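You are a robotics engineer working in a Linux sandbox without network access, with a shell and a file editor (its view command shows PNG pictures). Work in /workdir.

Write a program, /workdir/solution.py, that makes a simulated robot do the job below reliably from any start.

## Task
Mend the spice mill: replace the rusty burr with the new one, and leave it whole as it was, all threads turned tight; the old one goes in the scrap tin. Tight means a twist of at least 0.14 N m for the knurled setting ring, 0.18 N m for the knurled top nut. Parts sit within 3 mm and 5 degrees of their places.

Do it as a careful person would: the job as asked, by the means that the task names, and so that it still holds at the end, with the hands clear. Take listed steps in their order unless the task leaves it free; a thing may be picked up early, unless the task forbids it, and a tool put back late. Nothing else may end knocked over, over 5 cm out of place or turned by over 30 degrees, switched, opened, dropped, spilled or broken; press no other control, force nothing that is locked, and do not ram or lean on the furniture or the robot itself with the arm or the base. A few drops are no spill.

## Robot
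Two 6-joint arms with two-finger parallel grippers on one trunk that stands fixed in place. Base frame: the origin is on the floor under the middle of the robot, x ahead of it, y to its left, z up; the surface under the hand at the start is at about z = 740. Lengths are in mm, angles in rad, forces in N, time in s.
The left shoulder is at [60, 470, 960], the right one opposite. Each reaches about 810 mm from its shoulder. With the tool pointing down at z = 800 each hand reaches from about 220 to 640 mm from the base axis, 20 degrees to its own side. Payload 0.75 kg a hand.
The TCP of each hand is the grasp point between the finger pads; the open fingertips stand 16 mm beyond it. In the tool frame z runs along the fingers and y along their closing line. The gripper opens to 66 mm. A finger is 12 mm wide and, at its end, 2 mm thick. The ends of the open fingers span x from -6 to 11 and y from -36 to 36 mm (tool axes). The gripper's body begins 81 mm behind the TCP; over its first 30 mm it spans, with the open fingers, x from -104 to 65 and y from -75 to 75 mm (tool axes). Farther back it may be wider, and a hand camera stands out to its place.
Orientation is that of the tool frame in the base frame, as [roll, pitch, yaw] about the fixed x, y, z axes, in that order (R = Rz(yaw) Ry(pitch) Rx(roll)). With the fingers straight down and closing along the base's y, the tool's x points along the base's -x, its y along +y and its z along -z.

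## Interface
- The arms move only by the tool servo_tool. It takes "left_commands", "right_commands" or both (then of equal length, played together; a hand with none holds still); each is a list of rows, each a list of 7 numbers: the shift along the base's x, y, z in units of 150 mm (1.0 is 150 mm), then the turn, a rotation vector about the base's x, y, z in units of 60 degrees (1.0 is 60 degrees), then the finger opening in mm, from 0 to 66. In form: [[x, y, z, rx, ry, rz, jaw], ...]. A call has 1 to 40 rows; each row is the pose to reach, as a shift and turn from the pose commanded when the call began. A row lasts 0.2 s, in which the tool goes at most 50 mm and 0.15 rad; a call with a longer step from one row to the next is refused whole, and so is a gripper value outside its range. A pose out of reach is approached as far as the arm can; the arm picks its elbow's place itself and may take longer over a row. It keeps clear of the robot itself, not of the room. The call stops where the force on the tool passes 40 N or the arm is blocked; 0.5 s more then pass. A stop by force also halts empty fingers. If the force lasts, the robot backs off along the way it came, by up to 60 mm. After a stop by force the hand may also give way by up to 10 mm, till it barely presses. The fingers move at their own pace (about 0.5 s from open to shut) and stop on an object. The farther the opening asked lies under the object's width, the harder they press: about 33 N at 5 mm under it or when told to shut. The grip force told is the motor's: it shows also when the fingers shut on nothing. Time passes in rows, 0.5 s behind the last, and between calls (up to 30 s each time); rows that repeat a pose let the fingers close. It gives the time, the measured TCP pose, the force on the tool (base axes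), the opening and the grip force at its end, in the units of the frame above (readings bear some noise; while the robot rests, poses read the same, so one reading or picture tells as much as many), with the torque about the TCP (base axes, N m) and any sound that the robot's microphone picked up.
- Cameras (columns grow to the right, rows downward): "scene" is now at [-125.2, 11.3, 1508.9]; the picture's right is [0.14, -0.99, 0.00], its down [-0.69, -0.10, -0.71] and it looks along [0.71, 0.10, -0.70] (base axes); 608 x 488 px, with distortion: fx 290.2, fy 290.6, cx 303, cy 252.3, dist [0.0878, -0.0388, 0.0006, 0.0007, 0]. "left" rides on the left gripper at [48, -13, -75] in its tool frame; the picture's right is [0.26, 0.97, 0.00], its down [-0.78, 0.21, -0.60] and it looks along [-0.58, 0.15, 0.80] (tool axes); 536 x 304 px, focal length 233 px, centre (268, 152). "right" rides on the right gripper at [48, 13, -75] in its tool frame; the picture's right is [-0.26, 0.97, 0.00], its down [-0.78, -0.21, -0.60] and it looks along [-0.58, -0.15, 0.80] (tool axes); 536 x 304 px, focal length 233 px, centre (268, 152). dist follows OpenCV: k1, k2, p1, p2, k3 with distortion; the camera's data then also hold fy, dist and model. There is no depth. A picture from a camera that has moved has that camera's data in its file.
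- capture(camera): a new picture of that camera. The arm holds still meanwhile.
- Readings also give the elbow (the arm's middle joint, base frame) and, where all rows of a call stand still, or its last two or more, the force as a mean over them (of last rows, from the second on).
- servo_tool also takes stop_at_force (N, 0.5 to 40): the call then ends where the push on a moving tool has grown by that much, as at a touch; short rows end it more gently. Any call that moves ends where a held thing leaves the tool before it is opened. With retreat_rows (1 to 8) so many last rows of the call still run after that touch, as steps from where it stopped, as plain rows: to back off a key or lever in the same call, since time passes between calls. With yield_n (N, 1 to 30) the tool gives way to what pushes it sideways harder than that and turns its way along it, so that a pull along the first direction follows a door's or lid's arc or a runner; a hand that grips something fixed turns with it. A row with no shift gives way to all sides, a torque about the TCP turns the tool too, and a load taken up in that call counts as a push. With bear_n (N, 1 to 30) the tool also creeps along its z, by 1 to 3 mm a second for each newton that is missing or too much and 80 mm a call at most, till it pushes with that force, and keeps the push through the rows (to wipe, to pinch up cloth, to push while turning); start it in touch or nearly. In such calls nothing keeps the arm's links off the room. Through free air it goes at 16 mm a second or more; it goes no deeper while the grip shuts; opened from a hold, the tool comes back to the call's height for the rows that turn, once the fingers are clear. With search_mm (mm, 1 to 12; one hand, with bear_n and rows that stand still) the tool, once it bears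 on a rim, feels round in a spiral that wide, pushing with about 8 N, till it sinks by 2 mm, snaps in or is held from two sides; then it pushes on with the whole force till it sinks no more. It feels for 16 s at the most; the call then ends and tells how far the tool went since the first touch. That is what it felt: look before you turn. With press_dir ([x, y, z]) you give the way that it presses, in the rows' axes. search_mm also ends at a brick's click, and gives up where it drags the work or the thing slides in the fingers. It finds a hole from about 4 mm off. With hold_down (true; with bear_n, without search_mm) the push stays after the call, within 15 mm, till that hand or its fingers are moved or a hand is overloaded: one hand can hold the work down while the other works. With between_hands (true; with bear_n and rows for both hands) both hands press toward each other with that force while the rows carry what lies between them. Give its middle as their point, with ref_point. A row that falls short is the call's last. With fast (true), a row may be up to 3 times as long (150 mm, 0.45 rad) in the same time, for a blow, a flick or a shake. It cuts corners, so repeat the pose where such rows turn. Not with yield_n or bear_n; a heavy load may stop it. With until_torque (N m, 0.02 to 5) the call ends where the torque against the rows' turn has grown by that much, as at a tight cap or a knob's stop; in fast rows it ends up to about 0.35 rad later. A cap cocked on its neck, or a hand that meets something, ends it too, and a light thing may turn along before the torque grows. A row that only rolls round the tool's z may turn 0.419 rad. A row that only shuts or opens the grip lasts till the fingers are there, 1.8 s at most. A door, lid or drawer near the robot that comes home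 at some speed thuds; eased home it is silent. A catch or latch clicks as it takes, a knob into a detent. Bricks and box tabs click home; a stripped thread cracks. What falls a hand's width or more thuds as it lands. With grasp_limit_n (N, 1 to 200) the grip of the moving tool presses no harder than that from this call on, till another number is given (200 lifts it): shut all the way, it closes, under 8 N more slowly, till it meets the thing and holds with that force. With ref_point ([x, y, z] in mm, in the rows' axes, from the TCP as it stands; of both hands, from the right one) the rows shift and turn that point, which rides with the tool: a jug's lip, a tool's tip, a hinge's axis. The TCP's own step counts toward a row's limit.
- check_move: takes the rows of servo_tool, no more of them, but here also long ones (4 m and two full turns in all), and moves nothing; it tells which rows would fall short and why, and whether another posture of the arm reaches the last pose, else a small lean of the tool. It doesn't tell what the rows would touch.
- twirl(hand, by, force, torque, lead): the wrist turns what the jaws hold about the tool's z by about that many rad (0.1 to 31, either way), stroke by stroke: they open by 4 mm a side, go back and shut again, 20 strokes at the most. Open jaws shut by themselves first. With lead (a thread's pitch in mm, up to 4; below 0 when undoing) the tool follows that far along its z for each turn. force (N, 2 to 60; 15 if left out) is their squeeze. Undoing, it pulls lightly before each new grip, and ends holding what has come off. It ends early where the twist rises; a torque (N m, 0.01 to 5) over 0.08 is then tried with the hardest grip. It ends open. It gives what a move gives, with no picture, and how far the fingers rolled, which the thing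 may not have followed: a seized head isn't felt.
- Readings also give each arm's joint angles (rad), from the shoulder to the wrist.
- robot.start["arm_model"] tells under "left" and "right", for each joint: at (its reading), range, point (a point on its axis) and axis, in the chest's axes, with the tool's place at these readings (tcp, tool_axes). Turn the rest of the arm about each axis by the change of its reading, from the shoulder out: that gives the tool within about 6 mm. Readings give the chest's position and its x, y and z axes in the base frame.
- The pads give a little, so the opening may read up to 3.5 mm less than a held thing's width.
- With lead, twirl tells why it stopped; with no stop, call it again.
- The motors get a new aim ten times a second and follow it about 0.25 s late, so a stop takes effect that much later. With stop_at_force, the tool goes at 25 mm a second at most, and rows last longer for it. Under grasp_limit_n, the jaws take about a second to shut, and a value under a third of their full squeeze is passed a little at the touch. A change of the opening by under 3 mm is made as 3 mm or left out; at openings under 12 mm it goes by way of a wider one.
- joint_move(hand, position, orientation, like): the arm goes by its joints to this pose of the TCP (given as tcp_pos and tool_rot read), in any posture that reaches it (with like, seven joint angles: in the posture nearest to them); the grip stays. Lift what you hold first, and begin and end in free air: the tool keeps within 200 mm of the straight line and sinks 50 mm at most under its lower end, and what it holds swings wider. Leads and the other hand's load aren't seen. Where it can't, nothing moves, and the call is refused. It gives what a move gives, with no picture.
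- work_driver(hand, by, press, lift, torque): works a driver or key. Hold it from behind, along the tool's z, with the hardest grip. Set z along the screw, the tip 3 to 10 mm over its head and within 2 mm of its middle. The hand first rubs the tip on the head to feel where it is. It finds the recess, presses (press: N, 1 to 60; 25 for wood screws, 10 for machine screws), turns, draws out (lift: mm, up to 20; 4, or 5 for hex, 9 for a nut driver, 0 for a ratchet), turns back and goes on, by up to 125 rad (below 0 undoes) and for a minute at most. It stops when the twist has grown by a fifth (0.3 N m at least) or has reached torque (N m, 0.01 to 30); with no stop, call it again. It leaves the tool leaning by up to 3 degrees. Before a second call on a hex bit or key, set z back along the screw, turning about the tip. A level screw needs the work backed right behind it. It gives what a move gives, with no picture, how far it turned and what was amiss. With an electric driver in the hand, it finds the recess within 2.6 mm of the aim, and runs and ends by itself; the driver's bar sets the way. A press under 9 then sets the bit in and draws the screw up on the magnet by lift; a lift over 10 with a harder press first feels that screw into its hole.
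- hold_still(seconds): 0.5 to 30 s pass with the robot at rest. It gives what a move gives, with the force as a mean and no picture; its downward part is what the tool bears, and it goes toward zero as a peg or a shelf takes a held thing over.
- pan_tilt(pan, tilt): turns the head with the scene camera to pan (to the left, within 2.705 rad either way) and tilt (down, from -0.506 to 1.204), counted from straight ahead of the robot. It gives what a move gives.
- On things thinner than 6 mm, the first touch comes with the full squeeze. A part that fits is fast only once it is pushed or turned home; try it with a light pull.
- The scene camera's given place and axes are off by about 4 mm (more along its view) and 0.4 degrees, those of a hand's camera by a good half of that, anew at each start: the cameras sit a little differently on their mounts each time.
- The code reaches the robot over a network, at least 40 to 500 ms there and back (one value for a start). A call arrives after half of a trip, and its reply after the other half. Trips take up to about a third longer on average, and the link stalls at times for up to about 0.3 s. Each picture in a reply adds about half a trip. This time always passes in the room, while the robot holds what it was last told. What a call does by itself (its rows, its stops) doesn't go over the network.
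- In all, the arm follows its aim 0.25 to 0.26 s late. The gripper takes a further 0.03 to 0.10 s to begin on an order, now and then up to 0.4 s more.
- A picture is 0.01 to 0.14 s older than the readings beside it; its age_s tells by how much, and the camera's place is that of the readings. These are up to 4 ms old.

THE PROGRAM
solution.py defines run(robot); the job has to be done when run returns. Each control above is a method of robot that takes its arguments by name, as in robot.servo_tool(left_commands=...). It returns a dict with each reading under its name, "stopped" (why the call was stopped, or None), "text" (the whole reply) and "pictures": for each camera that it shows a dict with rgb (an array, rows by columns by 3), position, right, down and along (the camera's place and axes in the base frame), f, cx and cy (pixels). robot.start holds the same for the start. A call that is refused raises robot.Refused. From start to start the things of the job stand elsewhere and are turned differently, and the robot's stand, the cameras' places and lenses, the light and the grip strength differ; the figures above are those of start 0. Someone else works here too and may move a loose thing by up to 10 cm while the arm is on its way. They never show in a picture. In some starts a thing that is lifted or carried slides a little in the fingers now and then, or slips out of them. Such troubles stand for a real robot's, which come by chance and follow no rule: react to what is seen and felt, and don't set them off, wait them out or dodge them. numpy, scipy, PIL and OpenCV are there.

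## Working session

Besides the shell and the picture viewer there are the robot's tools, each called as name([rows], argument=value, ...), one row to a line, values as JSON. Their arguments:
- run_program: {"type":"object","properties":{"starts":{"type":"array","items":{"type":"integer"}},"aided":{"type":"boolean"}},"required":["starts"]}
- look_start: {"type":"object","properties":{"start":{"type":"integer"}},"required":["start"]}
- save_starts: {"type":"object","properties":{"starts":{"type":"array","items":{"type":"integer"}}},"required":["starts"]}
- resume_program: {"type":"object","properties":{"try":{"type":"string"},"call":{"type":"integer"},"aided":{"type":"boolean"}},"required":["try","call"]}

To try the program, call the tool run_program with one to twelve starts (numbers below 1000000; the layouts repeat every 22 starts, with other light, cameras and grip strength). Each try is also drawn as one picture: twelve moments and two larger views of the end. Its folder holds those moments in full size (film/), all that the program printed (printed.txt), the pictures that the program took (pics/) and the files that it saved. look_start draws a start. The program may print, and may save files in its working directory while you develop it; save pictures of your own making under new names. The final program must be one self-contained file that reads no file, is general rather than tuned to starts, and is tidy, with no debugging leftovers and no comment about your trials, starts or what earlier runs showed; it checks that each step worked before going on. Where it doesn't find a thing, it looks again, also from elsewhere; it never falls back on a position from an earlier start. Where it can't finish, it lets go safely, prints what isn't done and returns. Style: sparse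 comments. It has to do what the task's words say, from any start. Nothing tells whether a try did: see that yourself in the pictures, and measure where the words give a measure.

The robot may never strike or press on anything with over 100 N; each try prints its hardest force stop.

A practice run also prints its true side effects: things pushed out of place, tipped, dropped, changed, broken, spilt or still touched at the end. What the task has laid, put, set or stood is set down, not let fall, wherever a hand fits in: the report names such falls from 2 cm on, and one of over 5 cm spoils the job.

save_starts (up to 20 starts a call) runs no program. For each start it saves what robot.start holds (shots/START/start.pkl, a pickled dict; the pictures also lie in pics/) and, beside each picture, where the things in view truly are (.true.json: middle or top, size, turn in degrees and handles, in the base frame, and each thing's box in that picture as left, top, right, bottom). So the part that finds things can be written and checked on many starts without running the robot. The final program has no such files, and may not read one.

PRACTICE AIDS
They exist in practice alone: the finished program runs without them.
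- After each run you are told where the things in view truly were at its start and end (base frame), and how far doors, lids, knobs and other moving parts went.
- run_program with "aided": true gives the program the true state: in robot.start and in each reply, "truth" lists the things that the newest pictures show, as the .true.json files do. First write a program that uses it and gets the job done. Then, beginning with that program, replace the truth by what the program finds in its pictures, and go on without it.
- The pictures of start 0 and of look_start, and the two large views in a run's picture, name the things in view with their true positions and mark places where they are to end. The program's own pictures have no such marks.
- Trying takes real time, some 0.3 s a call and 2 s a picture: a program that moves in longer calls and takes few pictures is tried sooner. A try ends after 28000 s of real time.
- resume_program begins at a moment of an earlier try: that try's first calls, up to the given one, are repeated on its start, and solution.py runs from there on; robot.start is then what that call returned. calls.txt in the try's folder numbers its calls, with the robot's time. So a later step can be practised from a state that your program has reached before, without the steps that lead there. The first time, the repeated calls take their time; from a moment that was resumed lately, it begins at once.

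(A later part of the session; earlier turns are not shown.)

```bash
cd /workdir; cat src/job.py
```

```text
from bench import *

STROKE, SLACK, ATTEMPTS = 2.7, 19, 5


class Job(Bench):
    def __init__(self, robot):
        super().__init__(robot)
        self.lost = []

    def steps(self):
        steps = [('find the mill, the tray and the tin', self.overview), ('find the new burr', self.find_spare),
                 ('measure the mill', self.measure_mill)]
        steps += [(f'take off the {part.name}', self.take_off, part) for part in (NUT, CRANK, RING, HOPPER, OLD_BURR)]
        steps += [('put the rusty burr in the scrap tin', self.scrap), ('fetch the new burr', self.fetch)]
        steps += [(f'fit the {part.name}', self.put_on, part) for part in (NEW_BURR, HOPPER, RING, CRANK, NUT)]
        return steps + [('set the crank straight', self.straighten)]

    def overview(self):
        for thing in MILL, TRAY, TIN:
            self.scene_search(thing)

    def find_spare(self):
        self.locate(self.right, TRAY, ROUND_VIEWS, swing=0.15)
        self.note(NEW_BURR, self.places[TRAY])
        self.locate(self.right, NEW_BURR, CLOSE_VIEWS)
        self.touch(self.right, self.places[NEW_BURR][:3, 3], OPEN)
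        self.rest(self.right)

    def measure_mill(self):
        self.locate(self.left, MILL, ROUND_VIEWS, swing=1.1)
        self.places[HANDOVER] = self.free_spot(OLD_BURR, (self.left, self.right))
        self.touch(self.left, self.on_mill(MILL.height)[:3, 3], 0)

    def touch(self, arm, point, jaw):
        """Touches a surface of known height with the fingertips, to learn how far they are from the camera."""
        tip = np.array([4, 0, FINGERTIP])
        above = arm.stance(point + (0, 0, 14), 0, 0, tip)
        arm.travel(above, point[2] + 50, jaw)
        arm.settle(above, tip, across=1.5, along=4)
        if not arm.lower(arm.raised(above, -12), 18) or abs(apply(arm.tool, tip)[2] - point[2]) > 11:
            raise Trouble('the fingertips did not touch where they should')
        arm.learn_height(tip, point[2])
        arm.go(arm.raised(above, 35), 80, OPEN)

    # Gripping and letting go

    def roll_for(self, arm, part, place, back=None):
        """The wrist's roll for gripping a part, such that it can also be held at the pose back."""
        if not part.period:
            return 0.0
        rolls = np.array([[wrap(yaw_of(T) + flip - arm.bearing(T[:3, 3])) for T in (place, place if back is None else back)]
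                          for flip in (0, np.pi)])
        return rolls[abs(rolls).max(1).argmin(), 0]

    def gripping(self, arm, part, place, roll, lean=None):
        pads = (1 if part.pitch else 2.5, 0, 10)
        return arm.stance(apply(place, (0, 0, part.grip - 10)), part.lean if lean is None else lean, roll, pads)

    def holding(self, arm, place, roll=None):
        """The stance that holds the part upright at the place, turned like it unless a roll is given."""
        mouth = (0, 0, arm.held.bore)
        if roll is None:
            turn = yaw_of(arm.tool @ arm.grip) - arm.bearing((arm.tool @ arm.grip)[:3, 3]) - arm.q[5]
            roll = wrap(yaw_of(place) - arm.bearing(place[:3, 3]) - turn) if arm.held.period else 0.0
        return arm.stance(apply(place, mouth), arm.lean, np.clip(roll, -2.95, 2.95), apply(arm.grip, mouth))

    def shut_on(self, arm, part, place, goal):
        """Grips the part, trying higher if the fingers meet something wider and lower if they miss it."""
        for _ in range(3):
            arm.settle(goal, (0, 0, 10))
            if norm(gap(arm.tool, arm.forward(goal))[:3]) > 7:
                raise Trouble(f'the fingers did not get round the {part.name}')
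            arm.relax(jaw=0)
            excess = arm.reading('opening') - part.width
            if abs(excess) < 3:
                arm.held, arm.grip, arm.lean = part, inv(arm.tool) @ place, arm.lean_of(goal)
                arm.grip[1, 3] = 0
                return
            arm.let_go(part.width + SLACK)
            goal = arm.raised(goal, 3 * np.sign(excess))
        raise Trouble(f'the fingers missed the {part.name}')

    def grasp(self, arm, part, place, roll, lean=None):
        goal = self.gripping(arm, part, place, roll, lean)
        arm.travel(arm.raised(goal, 6), TRANSIT if part in self.mounted else place[2, 3] + part.height + 25,
                   part.width + SLACK)
        arm.go(goal, 30)
        self.shut_on(arm, part, place, goal)

    def release(self, arm):
        arm.let_go(arm.held.width + SLACK)

    def pick(self, arm, part, lean=None):
        self.rest(*(other for other in self.link.arms if other is not arm))
        roll = self.roll_for(arm, part, self.places[part], self.places[MILL])
        self.locate(arm, part, ((0.1, roll, 200), (0.1, roll, 45)), drift=8, swing=0.08)
        self.grasp(arm, part, self.places[part], self.roll_for(arm, part, self.places[part], self.places[MILL]), lean)
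        arm.rise()

    def set_down(self, arm, place):
        part = arm.held
        arm.travel(self.holding(arm, moved(place, dz=22)))
        self.check_grip(arm, arm.look())
        if not arm.lower(self.holding(arm, moved(place, dz=-2)), 16) or abs(self.height(arm) + TABLE - place[2, 3]) > 10:
            raise Trouble(f'the {part.name} did not come to rest where it should')
        self.note(part, arm.tool @ arm.grip)
        self.release(arm)
        self.locate(arm, part, ((arm.lean, arm.q[5], 45),), drift=3, swing=0.05)

    def lay_aside(self, arm):
        part, T = arm.held, arm.tool @ arm.grip
        arms = [arm]
        if part in (OLD_BURR, NEW_BURR):
            self.places.pop(HANDOVER, None)
            arms = self.link.arms
        self.set_down(arm, self.free_spot(part, arms, yaw_of(T) - arm.bearing(T[:3, 3])))

    # Taking the mill apart

    def on_mill(self, height):
        return moved(self.places[MILL], dz=height)

    def height(self, arm):
        return (arm.tool @ arm.grip)[2, 3] - TABLE

    def regrip(self, part, roll):
        self.release(self.left)
        self.left.roll(roll)
        place = self.places[MILL] @ self.mounted[part]
        self.shut_on(self.left, part, place, self.gripping(self.left, part, place, roll))

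    def wound(self, part, angle):
        """Records that the part was turned on its thread by this angle; tells whether it is at the top."""
        top = part.seat + part.thread
        height = np.clip(self.mounted[part][2, 3] + part.pitch * angle / 2 / np.pi, part.seat, top)
        self.mounted[part] = upright(0, 0, height)
        return height == top

    def comes_loose(self):
        """Pulls lightly at the held part, and lets up if it stays."""
        arm = self.left
        z = arm.tool[2, 3]
        for pull in 7, 11:
            arm.go(arm.raised(arm.q, z + pull - arm.tool[2, 3]), 20)
            if arm.tool[2, 3] > z + 4:
                return True
            if arm.reading('ft_force')[2] < -6:
                break
        arm.relax()
        return False

    def unscrew(self, part):
        self.grasp(self.left, part, self.places[MILL] @ self.mounted[part], -STROKE)
        for _ in range(16):
            self.left.roll(STROKE)
            if self.wound(part, 2 * STROKE) and self.comes_loose():
                return
            self.regrip(part, -STROKE)
        raise Trouble(f'the {part.name} does not come loose')

    def lift_off(self):
        arm = self.left
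        arm.go(self.holding(arm, self.on_mill(TIP - arm.held.bore + 10), arm.q[5]), 70)
        del self.mounted[arm.held]
        arm.rise()

    def take_off(self, part):
        arm = self.left
        if part in self.mounted:
            self.locate(arm, MILL, CLOSE_VIEWS[::-1], drift=3)
            if part.pitch:
                self.unscrew(part)
            else:
                place = self.places[MILL] @ self.mounted[part]
                self.grasp(arm, part, place, self.roll_for(arm, part, place))
            self.lift_off()
            self.lay_aside(arm)

    # The burrs

    def scrap(self):
        arm = self.right
        self.scene_search(TIN)
        self.locate(arm, TIN, ((FAR_LEAN, 0, 190), (FAR_LEAN, 0, 90)), drift=10, swing=0.15)
        self.pick(arm, OLD_BURR, arm.lean_of(self.gripping(arm, OLD_BURR, self.places[TIN], 0, FAR_LEAN)))
        self.set_down(arm, moved(self.places[TIN], dz=FLOOR))
        self.locate(arm, TIN, ((FAR_LEAN, 0, 90),), drift=4, swing=0.05)
        if not self.lies_in(self.places[OLD_BURR], TIN, 15):
            raise Trouble('the rusty burr is not in the tin')

    def fetch(self):
        self.locate(self.right, TRAY, ((0.25, 0, 170),), drift=6, swing=0.05)
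        self.pick(self.right, NEW_BURR, FAR_LEAN)
        self.lay_aside(self.right)
        self.rest(self.right)
        self.locate(self.left, MILL, CLOSE_VIEWS, drift=3)

    # Putting the mill together

    def over_spindle(self, height):
        return self.holding(self.left, self.on_mill(height), STROKE if self.left.held.pitch else None)

    def line_up(self, part):
        """Brings the held part's bore just over the spindle's tip."""
        arm, entry = self.left, TIP - part.bore
        arm.travel(self.over_spindle(entry + 30))
        pic = arm.look()
        self.check_grip(arm, pic)
        survey = Survey(arm, self.places[MILL], (2, 2, 0.3, 0.001, 0.001, 0.004))
        if self.sight(survey, MILL, pic):
            self.note(MILL, survey.place)
        else:
            self.locate(arm, MILL, CLOSE_VIEWS, drift=3)
            arm.travel(self.over_spindle(entry + 30))
        arm.go(self.over_spindle(entry + 6), 60)
        arm.settle(self.over_spindle(entry + 6), apply(arm.grip, (0, 0, part.bore)), across=0.8, along=2.5)

    def feel(self):
        """Lets the arm feel for the hole; tells whether the part sank."""
        arm = self.left
        arm.send([arm.aim] * 3, bear_n=6, search_mm=4, press_dir=[0, 0, -1])
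        return 'sank' in arm.reply['text']

    def slide_down(self, part):
        """Lowers the part past the spindle's steps, till it is pressed lightly on its seat or its thread."""
        arm, rest = self.left, part.seat + part.thread
        self.mounted[part] = upright(0, 0, rest)
        past = [step - part.bore - 7 for step in (TIP, SHOULDER, FLATS) if step - part.bore - 7 > rest]
        for height in past + [rest - 3, rest - 6, rest - 9, rest - 9]:
            if height < self.height(arm) and arm.meets(self.over_spindle(height), 20 if height > 100 else 40):
                if self.height(arm) < rest + 2:
                    return
                if not self.feel():
                    break
        if abs(self.height(arm) - rest) > 4.5:
            raise Trouble(f'the {part.name} does not go down the spindle')
        arm.lower(arm.raised(arm.q, -4), 8)

    def catch_thread(self, part):
        arm = self.left
        for _ in range(2):
            arm.roll(-STROKE, 0.3)
            if not self.comes_loose():
                return
            arm.roll(STROKE)
            arm.lower(self.over_spindle(part.seat + part.thread), 8)
            self.feel()
            arm.lower(arm.raised(arm.q, -4), 8)
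        raise Trouble(f'the {part.name} does not catch its thread')

    def screw_down(self, part):
        arm, free, turned_from = self.left, [], STROKE
        for _ in range(16):
            self.wound(part, arm.q[5] - turned_from)
            if arm.q[5] < -1.2:
                self.regrip(part, STROKE)
            turned_from = arm.q[5]
            if arm.roll(-STROKE, 0.3, until_torque=0.1):
                free.append(float(arm.reading('torque')[2]))
            elif self.tighten(part, np.clip(np.mean(free or [0.07]), 0.04, 0.1)):
                self.wound(part, arm.q[5] - turned_from)
                return
        raise Trouble(f'the {part.name} does not get tight')

    def tighten(self, part, friction):
        """Turns on in small steps till the twist is safely over what is asked."""
        arm, twists = self.left, [0]
        if arm.q[5] < -1.2:
            self.regrip(part, STROKE)
        for _ in range(12):
            arm.roll(arm.aim[5] - 0.11)
            twists.append(arm.reading('torque')[2] - friction)
            if np.mean(twists[-2:]) > part.torque + 0.07:
                return True
        return np.mean(sorted(twists)[-3:]) > part.torque + 0.02

    def put_on(self, part):
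        arm = self.left
        self.take_off(part)
        self.pick(arm, part)
        if arm.lean > 2.5 * part.lean + 0.03:
            raise Trouble(f'the {part.name} lay too far away for an upright grip')
        self.line_up(part)
        self.slide_down(part)
        if part.pitch:
            self.catch_thread(part)
            self.screw_down(part)
        self.release(arm)
        self.mounted[part] = upright(0, 0, part.seat)
        pics = self.locate(arm, MILL, CLOSE_VIEWS, drift=3)
        likeness, T = self.measure(part, pics, (part.seat, part.seat + 6), (0.5, 0.5, 4, 0.02, 0.02, 0.05))

    def straighten(self):
        arm = self.left
        for _ in range(4):
            pics = self.locate(arm, MILL, CLOSE_VIEWS, drift=3, swing=0.002)
            _, T = self.measure(CRANK, pics, (CRANK.seat,), (0.3, 0.3, 0.5, 0.005, 0.005, 0.08), (-0.08, 0, 0.08))
            if abs(yaw_of(T)) < 0.035:
                return
            knob = self.on_mill(CRANK.seat) @ upright(0, 0, 0, -0.2 * yaw_of(T)) @ pose((-80, 0, 24))
            goal = arm.stance(knob[:3, 3], 0, self.roll_for(arm, CRANK, knob), (2.5, 0, 10))
            arm.travel(goal, jaw=52)
            arm.settle(goal, (0, 0, 10))
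            arm.relax(jaw=0)
            arm.let_go(52)

    # When a step fails

    def find(self, arm, part):
        """Looks for a part that fell: on the spindle if it fell near it, else on the table."""
        if arm is self.left and apart(self.places[part], self.places[MILL]) < 60:
            pics = [self.view(arm, MILL, self.places[MILL], *view) for view in CLOSE_VIEWS]
            heights = [h for h in (FLATS - part.bore, SHOULDER - part.bore) if h > part.seat + part.thread]
            likeness, T = self.measure(part, pics, heights + [part.seat + part.thread], (0.5, 0.5, 4, 0.05, 0.05, 0.1))
            if likeness > 0.4:
                self.mounted[part] = upright(0, 0, T[2, 3], yaw_of(T))
                return
        self.hand_search(arm, part)
        self.locate(arm, part, ((0.1, 0, 120),), drift=8, swing=0.2)

    def free_hand(self, arm):
        """Sets down what the hand holds, or leaves it on the mill, and goes up."""
        part = arm.held
        if arm.has_dropped():
            self.mounted.pop(part, None)
            self.note(part, arm.tool @ arm.grip)
            self.lost.append((arm, part))
        elif part and (part not in self.mounted or self.comes_loose()):
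            if part in self.mounted:
                self.lift_off()
            self.lay_aside(arm)
        arm.let_go(min(OPEN, arm.reading('opening') + SLACK))
        arm.rise()

    def recover(self):
        for arm in self.link.arms:
            self.free_hand(arm)
        while self.lost:
            self.find(*self.lost[-1])
            self.lost.pop()

    def attempt(self, name, step, *arguments):
        for failures in range(ATTEMPTS):
            try:
                if failures:
                    self.recover()
                step(*arguments)
                return True
            except (Trouble, np.linalg.LinAlgError) as trouble:
                print(f'Trying to {name}: {trouble}.')
        return False

    def withdraw(self):
        for arm in self.link.arms:
            with suppress(Trouble):
                self.free_hand(arm)
            with suppress(Trouble):
                if arm.held and not arm.has_dropped():
                    arm.lower(arm.q, 300)
                arm.let_go(OPEN)
                self.rest(arm)

    def work(self):
        steps = self.steps()
        while steps and self.attempt(*steps[0]):
            steps.pop(0)
        self.withdraw()
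        print('Not done: ' + '; '.join(step[0] for step in steps) + '.' if steps else 'The mill is mended.')


def run(robot):
    Job(robot).work()
```

```bash
cd /workdir; cat src/things.py src/bench.py; cat src/devtail.py src/build.py; cat src/lg.sh
```

```text
from vision import *

# Heights above the table: the spindle's two steps and its tip, and the floor of the tray and the tin.
FLATS, SHOULDER, TIP, FLOOR = 150, 161, 172, 4


def lathe(*points):
    return 0, points


def tray_shape(length, width, height, taper, material, *extras):
    """An open box; its round corners are left out."""
    x, y = length / 2, width / 2
    walls = [(taper - x, x - taper, taper - y, y - taper, 0, FLOOR), (-x, 3 - x, -y, y, FLOOR, height),
             (x - 3, x, -y, y, FLOOR, height), (-x, x, -y, 3 - y, FLOOR, height), (-x, x, y - 3, y, FLOOR, height)]
    corners = [(u - 5, u + 5, v - 5, v + 5, 0, height + 1, UNKNOWN) for u in (4 - x, x - 4) for v in (4 - y, y - 4)]
    return Shape(boxes=[(*wall, material) for wall in walls] + corners + list(extras))


def burr_shape(face, neck, cone):
    return Shape([lathe((0, 0, cone), (23, 0, cone), (23, 3, cone), (18.9, 12, cone), (12.5, 20, cone), (10.1, 20, neck),
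                        (10.1, 34, face), (5.2, 34, BLACK), (5.2, 0, BLACK))])


def ring_shape(side, bore):
    return Shape([lathe((5.4, 0, side), (17.7, 0, side), (17.7, 12, BRASS), (5.4, 12, bore), (5.4, 0, bore))])


def nut_shape(side):
    return Shape([lathe((0, 0, side), (13, 0, side), (13, 11.9, STEEL), (10, 16.5, STEEL), (6.5, 18, STEEL),
                        (0, 18.5, STEEL))])


def crank_shape(face, side, low=0):
    knob = (-80, ((6, low + 4, UNKNOWN), (12, low + 12, UNKNOWN), (12, 31, UNKNOWN), (0, 34, UNKNOWN)))
    return Shape([lathe((0, 0, side), (10.8, 0, side), (10.8, 10.8, face), (6, 10.8, UNKNOWN), (0, 10.8, UNKNOWN)), knob],
                 [(-87, -8, -6.3, 6.3, low, 3.8, face)])


def body_shape():
    return Shape([lathe((66, 0, GREEN), (66, 5.9, GREEN), (57, 12, GREEN), (43, 22, GREEN), (37, 36, GREEN),
                        (37, 58, GREEN), (42.2, 65, GREEN), (42.2, 68.3, GREEN), (32.2, 73, GREEN), (32.2, 87.2, GREEN),
                        (31.2, 88.3, GREEN), (27.5, 88.3, STEEL), (24.7, 88.3, BLACK), (24.7, 70, BLACK),
                        (5, 70, UNKNOWN), (5, SHOULDER, UNKNOWN), (3, SHOULDER, UNKNOWN), (3, TIP, UNKNOWN),
                        (0, TIP, UNKNOWN))], [(-13, 13, -70, -36, 14, 34, UNKNOWN)])


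def hopper_shape():
    bowl = lathe((33, 7, CREAM), (33, 0, CREAM), (37.7, 0, CREAM), (39.8, 16, CREAM), (46.3, 28, CREAM),
                 (50.5, 38, CREAM), (51.3, 53.2, GREEN), (52, 54.5, GREEN), (51, 56, GREEN), (49.5, 54.4, CREAM),
                 (45, 36, CREAM), (33, 16, CREAM), (26.6, 9.6, CREAM), (26.6, 7, CREAM), (33, 7, CREAM))
    boss = lathe((0, 43, GREEN), (11.7, 43, GREEN), (11.7, 56, GREEN), (6, 56, UNKNOWN), (0, 56, UNKNOWN))
    return Shape([bowl, boss], [(9, 49, -6.4, 6.4, 44, 55, GREEN), (-49, -9, -6.4, 6.4, 44, 55, GREEN)])


@dataclass(eq=False)
class Thing:
    name: str
    shape: Shape
    height: float
    radius: float
    period: float = 0       # the turn after which it looks the same; 0 if it is round
    middle: float = 0       # x of its middle, from its axis
    inside: np.ndarray = 0  # half the length and width of its floor
    fitted: Shape = None    # its looks on the mill, where bright metal mirrors other things
    seat: float = 0         # height of its foot on the mill
    bore: float = 0         # height of its bore's mouth above its foot
    grip: float = 0         # height of the TCP above its foot
    width: float = 0        # between the fingers
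    berth: float = 0        # room that the hand needs between it and the rest of the mill
    lean: float = 0
    pitch: float = 0
    thread: float = 0
    torque: float = 0


def burr(name, shape):
    return Thing(name, shape, 34, 23, seat=70, grip=39, width=19.5, berth=150, lean=0.2)


MILL = Thing('mill', body_shape(), 179.5, 66, 2 * np.pi)
TRAY = Thing('tray', tray_shape(100, 100, 12, 3, TAN), 34, 70, np.pi / 2, inside=np.array([47, 47]))
TIN = Thing('scrap tin', tray_shape(120, 110, 30, 1, RED, (-36, 36, -55.3, -55, 4, 27, CREAM)), 34, 80, 2 * np.pi,
            inside=np.array([57, 52]))
OLD_BURR = burr('rusty burr', burr_shape(RUST, RUST, RUST))
NEW_BURR = burr('new burr', burr_shape(STEEL, WOOD, UNKNOWN))
HOPPER = Thing('hopper', hopper_shape(), 56, 52, np.pi, seat=82, bore=43, grip=50, width=22.6, berth=160)
RING = Thing('setting ring', ring_shape(RUST, BLACK), 12, 18, fitted=ring_shape(BRASS, UNKNOWN), seat=138, grip=19,
             width=34.7, berth=180, pitch=1.5, thread=5, torque=0.14)
CRANK = Thing('crank', crank_shape(SLATE, BLACK), 34, 52, 2 * np.pi, middle=-40, seat=150, grip=20.5, width=22, berth=180)
NUT = Thing('top nut', nut_shape(RUST), 18.5, 13, fitted=nut_shape(STEEL), seat=161, grip=18.5, width=24.6, berth=210,
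            pitch=1, thread=6.3, torque=0.18)
HANDOVER = Thing('spot for handing over', Shape(), 0, 23)
DROOPING_CRANK = crank_shape(UNKNOWN, UNKNOWN, low=-16)
from arm import *

HERE, FAR_LEAN = np.eye(4), 0.4

# Views as lean, roll and the TCP's distance above the thing.
CLOSE_VIEWS = (0.1, -1.1, 55), (0.1, 1.1, 55)
ROUND_VIEWS = ((0.3, 0, 170), (0.25, 0, 70), (0.1, -1.4, 60), (0.1, -2.8, 60), (0.65, -1.0, 90), (0.65, 0.9, 90),
               (0.1, 2.4, 60), (0.1, 1.1, 55))


class Bench:
    """What is where, and the looks that tell."""

    def __init__(self, robot):
        self.link = Link(robot)
        self.left, self.right = Arm(self.link, 'left'), Arm(self.link, 'right')
        self.places = {}
        self.mounted = {part: upright(0, 0, part.seat) for part in (OLD_BURR, HOPPER, RING, CRANK, NUT)}

    def looks(self, part):
        clamped = NUT in self.mounted and self.mounted[NUT][2, 3] == NUT.seat
        return DROOPING_CRANK if part is CRANK and not clamped else part.fitted or part.shape

    def model(self, thing, without=None):
        parts = [part for part in self.mounted if part is not without] if thing is MILL else []
        return [(thing.shape, HERE)] + [(self.looks(part), self.mounted[part]) for part in parts]

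    def lies_in(self, T, box, margin=0):
        return box in self.places and np.all(abs(apply(inv(self.places[box]), T[:3, 3])[:2]) < box.inside - margin)

    def note(self, thing, T):
        """Records that the thing stands upright under T, on the table or in the tray or the tin."""
        boxed = thing.width and (self.lies_in(T, TRAY) or self.lies_in(T, TIN))
        self.places[thing] = upright(T[0, 3], T[1, 3], TABLE + FLOOR * bool(boxed), yaw_of(T))

    def others(self, pic, thing, arm=None):
        """The rest of what is known to be near the camera's view, in its frame."""
        view = inv(pic.camera)
        others = [entry for other, T in self.places.items() if other is not thing and other not in self.mounted
                  and other is not (arm and arm.held) for entry in placed(self.model(other), view @ T)]
        if arm and arm.held not in (None, thing):
            others.append((arm.held.shape, inv(arm.lens) @ arm.grip))
        return others

    def rest(self, *arms):
        for arm in arms:
            goal = arm.stance(arm.points[0] * (1, 1, 0) + (280, 70, TABLE + 310))
            if norm(gap(arm.tool, arm.forward(goal))[:3]) > 30:
                arm.travel(goal)

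    def scene_search(self, thing):
        """Looks for the thing all over the table with the head's camera."""
        self.rest(self.left, self.right)
        for pan, tilt in (None, None), (-0.25, 0.85), (0.35, 0.85):
            if pan:
                self.link.call('pan_tilt', pan=pan, tilt=tilt)
            pic = self.link.capture('scene')
            fit = best_fit(pic, self.model(thing), upright(540, 60, TABLE), np.diag([8, 8, .1, .001, .001, .3]) ** 2,
                           400, thing.period / 2, self.others(pic, thing), (3, 2, 2))
            if fit and fit.likeness > 0.5:
                return self.note(thing, pic.camera @ fit.pose)
        raise Trouble(f'the {thing.name} is not to be seen')

    def view(self, arm, thing, place, lean, roll, distance):
        goal = arm.stance(place[:3, 3] + (0, 0, thing.height), lean, roll, (12 - 0.48 * distance, 0, distance))
        near = apart(arm.tool, place) < 110 and thing is not MILL
        arm.travel(goal, TABLE + 45 if near else TRANSIT, None if arm.held else OPEN)
        return arm.look()

    def sight(self, survey, thing, pic):
        T, spread = survey.expect(pic.q)
        radius, swing = 3 * np.sqrt(np.diag(spread)[[0, 5]]) + (2, 0)
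        fit = best_fit(pic, self.model(thing), pic.camera @ T, 4 * spread, radius, min(swing, thing.period / 2),
                       self.others(pic, thing, survey.arm))
        return bool(fit and fit.likeness > 0.4 and survey.add(pic.q, fit))

    def hand_search(self, arm, thing):
        """Looks round the thing's last known place with the hand's camera."""
        last = self.places[thing]
        for roll in np.array([0, 1, -1]) * (2.1 if last[0, 3] < 590 else 0.9):
            pic = self.view(arm, thing, last, 0.2, roll, 230 - thing.height / 2)
            fit = best_fit(pic, self.model(thing), last, np.diag([5, 5, 3, .02, .02, .2]) ** 2, 150, thing.period / 2,
                           self.others(pic, thing))
            if fit and fit.likeness > 0.45:
                return self.note(thing, pic.camera @ fit.pose)
        self.scene_search(thing)

    def locate(self, arm, thing, views, drift=6.0, swing=0.02):
        """Measures the thing's place from the views, searching for it if need be, and returns the pictures."""
        for search in self.hand_search, self.hand_search, None:
            survey = Survey(arm, self.places[thing], (drift, drift, 0.3, 0.001, 0.001, swing))
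            pics, spare = [], (len(views) - 2) // 3
            for view in views:
                pic = self.view(arm, thing, survey.place, *view)
                pics += [pic] * self.sight(survey, thing, pic)
                spare -= pic not in pics
                if spare < 0 and pic not in pics:
                    break
            else:
                self.note(thing, survey.place)
                for pic in pics:
                    pic.camera = arm.camera(pic.q, arm.errors)
                return pics
            if search:
                search(arm, thing)
                drift, swing = 10, 0.3
        raise Trouble(f'the {thing.name} could not be measured')

    def measure(self, part, pics, heights, spread, yaws=(0,), shape=None):
        """The likeliest pose of a part on the spindle in the mill's frame, and its likeness."""
        results = []
        for height, yaw in ((height, yaw) for height in heights for yaw in yaws):
            start, fits = upright(0, 0, height, yaw), []
            for pic in pics:
                mill = inv(pic.camera) @ self.places[MILL]
                fit = refine(pic, [(shape or part.fitted or part.shape, HERE)], mill @ start, np.diag(spread) ** 2,
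                             placed(self.model(MILL, without=part), mill))
                if fit:
                    fits.append(np.r_[fit.likeness, untwist(inv(mill @ start) @ fit.pose)])
            if fits:
                mean = np.mean(fits, 0)
                results.append((mean[0], start @ twist(mean[1:])))
        return max(results, key=lambda result: result[0], default=(0, HERE))

    def check_grip(self, arm, pic):
        """Sees how the held part sits in the fingers."""
        part, axes = arm.held, block_diag(arm.grip[:3, :3], arm.grip[:3, :3])
        spread = axes.T @ np.diag([1, 0.3, 0.7, 0.01, 0.02, 0.1 * bool(part.period) + 0.001]) ** 2 @ axes
        shape = part.fitted if part.fitted and apart(arm.tool, self.places[MILL]) < 40 else part.shape
        best = 0.3, arm.grip
        for dx, dz in (0, 0), (-3, 0), (3, 0), (0, 4), (0, 8):
            fit = refine(pic, [(shape, HERE)], inv(arm.lens) @ moved(arm.grip, dx, 0, dz), spread,
                         self.others(pic, part, arm), reaches=(4, 3, 2))
            if fit:
                score = fit.likeness - 0.03 * norm(gap(arm.grip, arm.lens @ fit.pose)[:3])
                best = max(best, (score, arm.lens @ fit.pose), key=lambda entry: entry[0])
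        arm.grip = best[1]

    def free_spot(self, part, arms, yaw=0.0):
        """A place on the bare table, near the mill, that the arms reach; yaw counts from the first arm's bearing."""
        middles, room = bare_table(self.link.capture('scene'))
        yaws = yaw + arms[0].bearing(middles.T)
        feet = middles - part.middle * np.c_[np.cos(yaws), np.sin(yaws), 0 * yaws]
        for other, T in self.places.items():
            if other is not part and other not in self.mounted:
                room = np.minimum(room, norm(middles - apply(T, (other.middle, 0, 0)), axis=1) - other.radius)
        to_mill = norm(feet - self.places[MILL][:3, 3], axis=1)
        cost = to_mill + 3 * np.maximum(part.radius + 65 - room, 0) + 10 * np.maximum(part.berth - to_mill, 0)
        for arm in arms:
            reach = norm((feet - arm.points[0])[:, :2], axis=1)
            farthest = 545 + 290 * (FAR_LEAN if arm is self.right else part.lean)
            cost += 10 * abs(reach - np.clip(reach, 320, farthest))
        cost[(room < part.radius + 25) | (middles[:, 0] < 275 + part.radius)] = np.inf
        best = cost.argmin()
        if cost[best] > 900:
            raise Trouble(f'there is no room for the {part.name}')
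        return upright(*feet[best], yaws[best])
# ---------------- dev tail ----------------
import pickle, time, io, traceback, os, sys
np.set_printoptions(precision=2, suppress=True, linewidth=200)
RESUME = None
LOUD = ('PRINT', 'FOUND', 'ERROR')
_print = print
STOP = None
THINGS = {t.name: t for t in list(globals().values()) if isinstance(t, Thing)}
TRUE = {'mill': 'spice mill body', 'tray': 'spare part tray', 'scrap tin': 'scrap tin', 'rusty burr': 'rusty burr', 'new burr': 'new burr',
        'hopper': 'mill hopper', 'setting ring': 'knurled setting ring', 'crank': 'mill crank', 'top nut': 'knurled top nut'}
class D:
    n = 0; truth = {}; fits = []; log = None; job = None; t0 = time.time(); depth = 0
def say(*a):
    line = ' '.join(map(str, ('#%d %.0fs' % (D.n, D.job.link.last['time'] if D.job else 0), *a)))
    print(line, file=D.out, flush=True); print('  *', line, file=D.log)
    if any(k in line for k in LOUD): _print(line[:130])
def tr(thing):
    t = D.truth.get(TRUE.get(thing.name))
    if not t: return ''
    n, t = t
    c = t.get('centre') or t.get('top')
    return 'TRUE#%d %s foot %s yaw %s tilt %s' % (n, c[:2], t.get('foot_top_z', [0])[0], t['yaw'], t.get('tilt'))
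def fmt(T): return '[%.1f %.1f %.1f] yaw %.1f tilt %.1f' % (*T[:3, 3], np.degrees(yaw_of(T)), np.degrees(tilt_of(T)))
CLASSES = {c.__name__: c for c in list(globals().values()) if isinstance(c, type) and c.__module__ == Thing.__module__}
class P(pickle.Pickler):
    def persistent_id(s, o):
        if isinstance(o, Thing): return ('thing', o.name)
        if isinstance(o, type) and o.__name__ in CLASSES and CLASSES[o.__name__] is o: return ('class', o.__name__)
        if o is getattr(D, 'robot', D): return ('robot', '')
class U(pickle.Unpickler):
    def persistent_load(s, k): return {'thing': THINGS.get(k[1]), 'class': CLASSES.get(k[1]), 'robot': getattr(D, 'robot', None)}[k[0]]
def snap(tag):
    last = D.job.link.last
    D.job.link.last = {k: v for k, v in last.items() if k != 'pictures'}
    for a in D.job.link.arms: getattr(a, 'reply', {}).pop('pictures', None)
    with open('snap_%04d_%s.pkl' % (D.n, tag), 'wb') as f: P(f).dump((D.n, D.job))
    D.job.link.last = last
def wrap_method(cls, name, after=None, before=None):
    if not hasattr(cls, name): return
    inner = getattr(cls, name)
    def outer(self, *a, **k):
        if before: before(self, *a, **k)
        r = inner(self, *a, **k)
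        if after: after(self, r, *a, **k)
        return r
    setattr(cls, name, outer)
def after_call(self, r, name, **kw):
    D.n += 1
    for t in r.get('truth', []) if name == 'capture' else []: D.truth[t['name']] = (D.n, t)
    L = self.last
    rows = kw.get('left_commands') or kw.get('right_commands') or []
    side = 'right' if 'right_commands' in kw or kw.get('hand') == 'right' or kw.get('camera') == 'right' else 'left'
    arm = [a for a in self.arms if a.side == side]
    opts = {k: v for k, v in kw.items() if 'commands' not in k and k not in ('position', 'orientation', 'like')}
    extra = [l for l in r['text'].split('\n') if l and name != 'capture' and not any(l.startswith(k) for k in ('time', 'left_', 'right_', 'chest', 'head pan', 'left joints allow', 'right joints allow'))]
    if arm:
        a = arm[0]
        print(D.n, '%.1f' % L['time'], name[:5], side[0], len(rows), opts or '', 'p', a.tool[:3, 3].round(1), 'j6 %.2f' % a.q[5], 'F', a.reading('ft_force'), 'Tz', a.reading('torque')[2], 'o', a.reading('opening'), *extra, file=D.log, flush=True)
    for l in extra:
        if any(k in l.lower() for k in ('sound', 'left the tool', 'thud', 'crack', 'blocked', 'force on', 'reach')): say('>', l[:200])
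wrap_method(Link, 'call', after_call)
def after_look(self, pic): pic.n = D.n
wrap_method(Arm, 'look', after_look)
_refine = refine
def after_scene(self, r, thing): say('scene', thing.name, fmt(self.places[thing]), tr(thing))
wrap_method(Bench, 'scene_search', after_scene)
wrap_method(Bench, 'hand_search', lambda self, r, arm, thing: say('hand search', thing.name, fmt(self.places[thing]), tr(thing)))
wrap_method(Bench, 'locate', lambda self, r, arm, thing, *a, **k: say('located', thing.name, fmt(self.places[thing]), tr(thing)))
_best = best_fit
def best_fit(pic, model, T, spread, radius, swing, others=(), *a, **k):
    t0 = time.process_time(); fit = _best(pic, model, T, spread, radius, swing, others, *a, **k)
    D.fits.append((D.n, pic.camera, None if not fit else (fit.pose, fit.likeness), [(s.bands, s.boxes, at) for s, at in model], [(s.bands, s.boxes, at) for s, at in others]))
    print('    fit', 'r %.0f swing %.2f cpu %.1f' % (radius, swing, time.process_time() - t0), fit and ('like %.2f share %.2f n %d' % (fit.likeness, fit.share, fit.count), fmt(pic.camera @ fit.pose)), file=D.log, flush=True)
    D.fit = fit
    return fit
def after_sight(self, r, survey, thing, pic):
    if survey.arm.held and r: say('held sight', thing.name, 'like %.2f' % D.fit.likeness, fmt(survey.place))
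    if not r: say('NOT sighted', thing.name, D.fit and 'like %.2f' % D.fit.likeness)
    print('    sight', r, 'misfit %.1f' % survey.misfit, file=D.log)
wrap_method(Bench, 'sight', after_sight)
def before_grip(self, arm, pic, *a, **k):
    D.grip = arm.grip.copy(); tones, pic.tones = pic.tones, None
    self.pic = pic; snap('grip'); del self.pic; pic.tones = tones
wrap_method(Bench, 'check_grip', lambda self, r, arm, *a, **k: say('grip', arm.held and arm.held.name, 'shift', arm.grip[:3, 3] - D.grip[:3, 3], 'turn', np.degrees(gap(D.grip, arm.grip)[3:]), 'now', fmt(arm.tool @ arm.grip), arm.held and tr(arm.held)), before_grip)
wrap_method(Bench, 'measure', lambda self, r, part, *a, **k: say('measure', part.name, 'like %.2f' % r[0], fmt(r[1]), tr(part)))
wrap_method(Bench, 'free_spot', lambda self, r, part, *a, **k: say('spot', part.name, fmt(r)))
wrap_method(Job, 'shut_on', lambda self, r, arm, part, place, goal: print('    shut miss', gap(arm.tool, arm.forward(goal))[:3], file=D.log))
wrap_method(Job, 'slide_down', lambda self, r, part: say('slid down', part.name, 'height error %.1f' % (self.height(self.left) - part.seat - part.thread), 'F', self.left.reading('ft_force')))
wrap_method(Job, 'feel', lambda self, r: say('feel', r, 'height %.1f' % self.height(self.left)), lambda self: say('blocked at %.1f' % self.height(self.left)))
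wrap_method(Job, 'screw_down', lambda self, r, part: say('screwed', part.name, 'left %.1f' % (self.mounted[part][2, 3] - part.seat)))
wrap_method(Job, 'find', lambda self, r, arm, part: say('FOUND', part.name, 'on mill' if part in self.mounted else 'on table', tr(part)), None)
def print(*a, **k):
    if k or not D.job: return _print(*a, **k)
    say('PRINT', *a)
    if sys.exc_info()[0]: traceback.print_exc(file=D.log)
    if len(D.job.link.last) and 'Trying' in a[0]: snap('fail%02d' % D.step)
wrap_method(Job, 'tighten', lambda self, r, part, *a: say('tighten', part.name, r, a))
wrap_method(Job, 'comes_loose', lambda self, r, *a: say('loose', r))
def before_learn(self, tip, z): D.e = self.errors.copy(); say('touch', self.side, 'error %.1f' % (apply(self.tool, tip)[2] - z), 'F', self.reading('ft_force'), 'lag %.1f' % (self.tool[2, 3] - self.forward(self.aim - SAG * self.load(self.q))[2, 3]))
wrap_method(Arm, 'learn_height', lambda self, r, tip, z: say('   mount', self.errors[12:15], 'was', D.e[12:15]), before_learn)
D.moves = []
def before_send(self, aims, *a, **k): D.before = (self.q.copy(), self.aim.copy(), SAG)
def after_send(self, r, aims, jaw=None, **k):
    D.moves.append(dict(n=D.n, side=self.side, q0=D.before[0], aim0=D.before[1], sag=D.before[2], aims=np.array(aims), q=self.q.copy(), load=self.load(self.q), by=sys._getframe(2).f_code.co_name,
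                        free=sys._getframe(2).f_locals.get('free'), qr=self.reading('joint angles')[JOINTS] * self.signs, read=self.read, t=self.link.last['time'], text=self.reply['text'], held=self.held and self.held.name, opts=k, F=self.reading('ft_force'), jaw=jaw))
wrap_method(Arm, 'send', after_send, before_send)
_steps = Job.steps
def steps(self):
    def wrapped(i, step):
        def f(*a):
            if STOP is not None and i >= STOP: raise SystemExit
            D.step = i; snap('step%02d' % i); say('== step', i, step.__name__, *[getattr(x, 'name', x) for x in a], 'wall %.0f' % (time.time() - D.t0))
            print('== step', i, file=D.log)
            return step(*a)
        return f
    return [(name, wrapped(i, step), *a) for i, (name, step, *a) in enumerate(_steps(self))][D.first:]
Job.steps = steps
def run(robot):
    D.robot, D.log, D.out = robot, open('log.txt', 'w'), open('out.txt', 'w')
    D.first = 0
    try:
        if RESUME:
            D.n, D.job = U(open(RESUME, 'rb')).load(); D.first = D.step = int(RESUME[-6:-4])
            if 'fail' in RESUME: D.job.recover()
        else:
            D.job = Job(robot)
        D.job.work()
    except SystemExit:
        pass
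    except Exception:
        traceback.print_exc(file=D.out); say('ERROR', traceback.format_exc().strip().split('\n')[-1])
    say('end, wall %.0f' % (time.time() - D.t0))
    pickle.dump(D.fits, open('fits.pkl', 'wb')); pickle.dump(D.moves, open('moves.pkl', 'wb'))
import re,sys
ORDER=['geometry','vision','things','arm','bench','job']
def source():
    out=[]
    for name in ORDER:
        t=open(f'/workdir/src/{name}.py').read()
        if name!='geometry':
            t=re.sub(r'^from \w+ import \*\n','',t,count=1)
        out.append(t.strip('\n'))
    text=out[0]
    for t in out[1:]: text+='\n\n\n'+t
    return text+'\n'
if __name__=='__main__':
    text=source()
    if len(sys.argv)>1:
        text+='\n\n'+open('/workdir/src/devtail.py').read()
        for a in sys.argv[2:]: text+='\n'+a+'\n'
    open('/workdir/solution.py','w').write(text)
    compile(text,'solution.py','exec'); print(len(text.split('\n')),'lines')
#!/bin/bash
# lg.sh run from to
awk -v a=$2 -v b=$3 '/^[0-9]+ /{n=$1} n>=a && n<=b' /workdir/runs/$1*/log.txt | grep -v -E '^    (fit|sight)|captu' | sed -E "s/servo //; s/  */ /g; s/\[ /[/g; s/; the commanded pose is now the measured one//; s/stopped in row ([0-9]+) \((left|right) hand\)/STOP\1/; s/the (left|right) tool went since the first touch/went/; s/\{'bear_n[^}]*\}/SEARCH/; s/\{'until_torque[^}]*\}/UT/; s/joint . 0 \{'hand': '[a-z]*'\}/anchor/; s/ tilt 0.0//; s/stops so far[^N]*N//; s/it sank and bears again, or is held from two sides/sank/" | cut -c1-${4:-190}
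```

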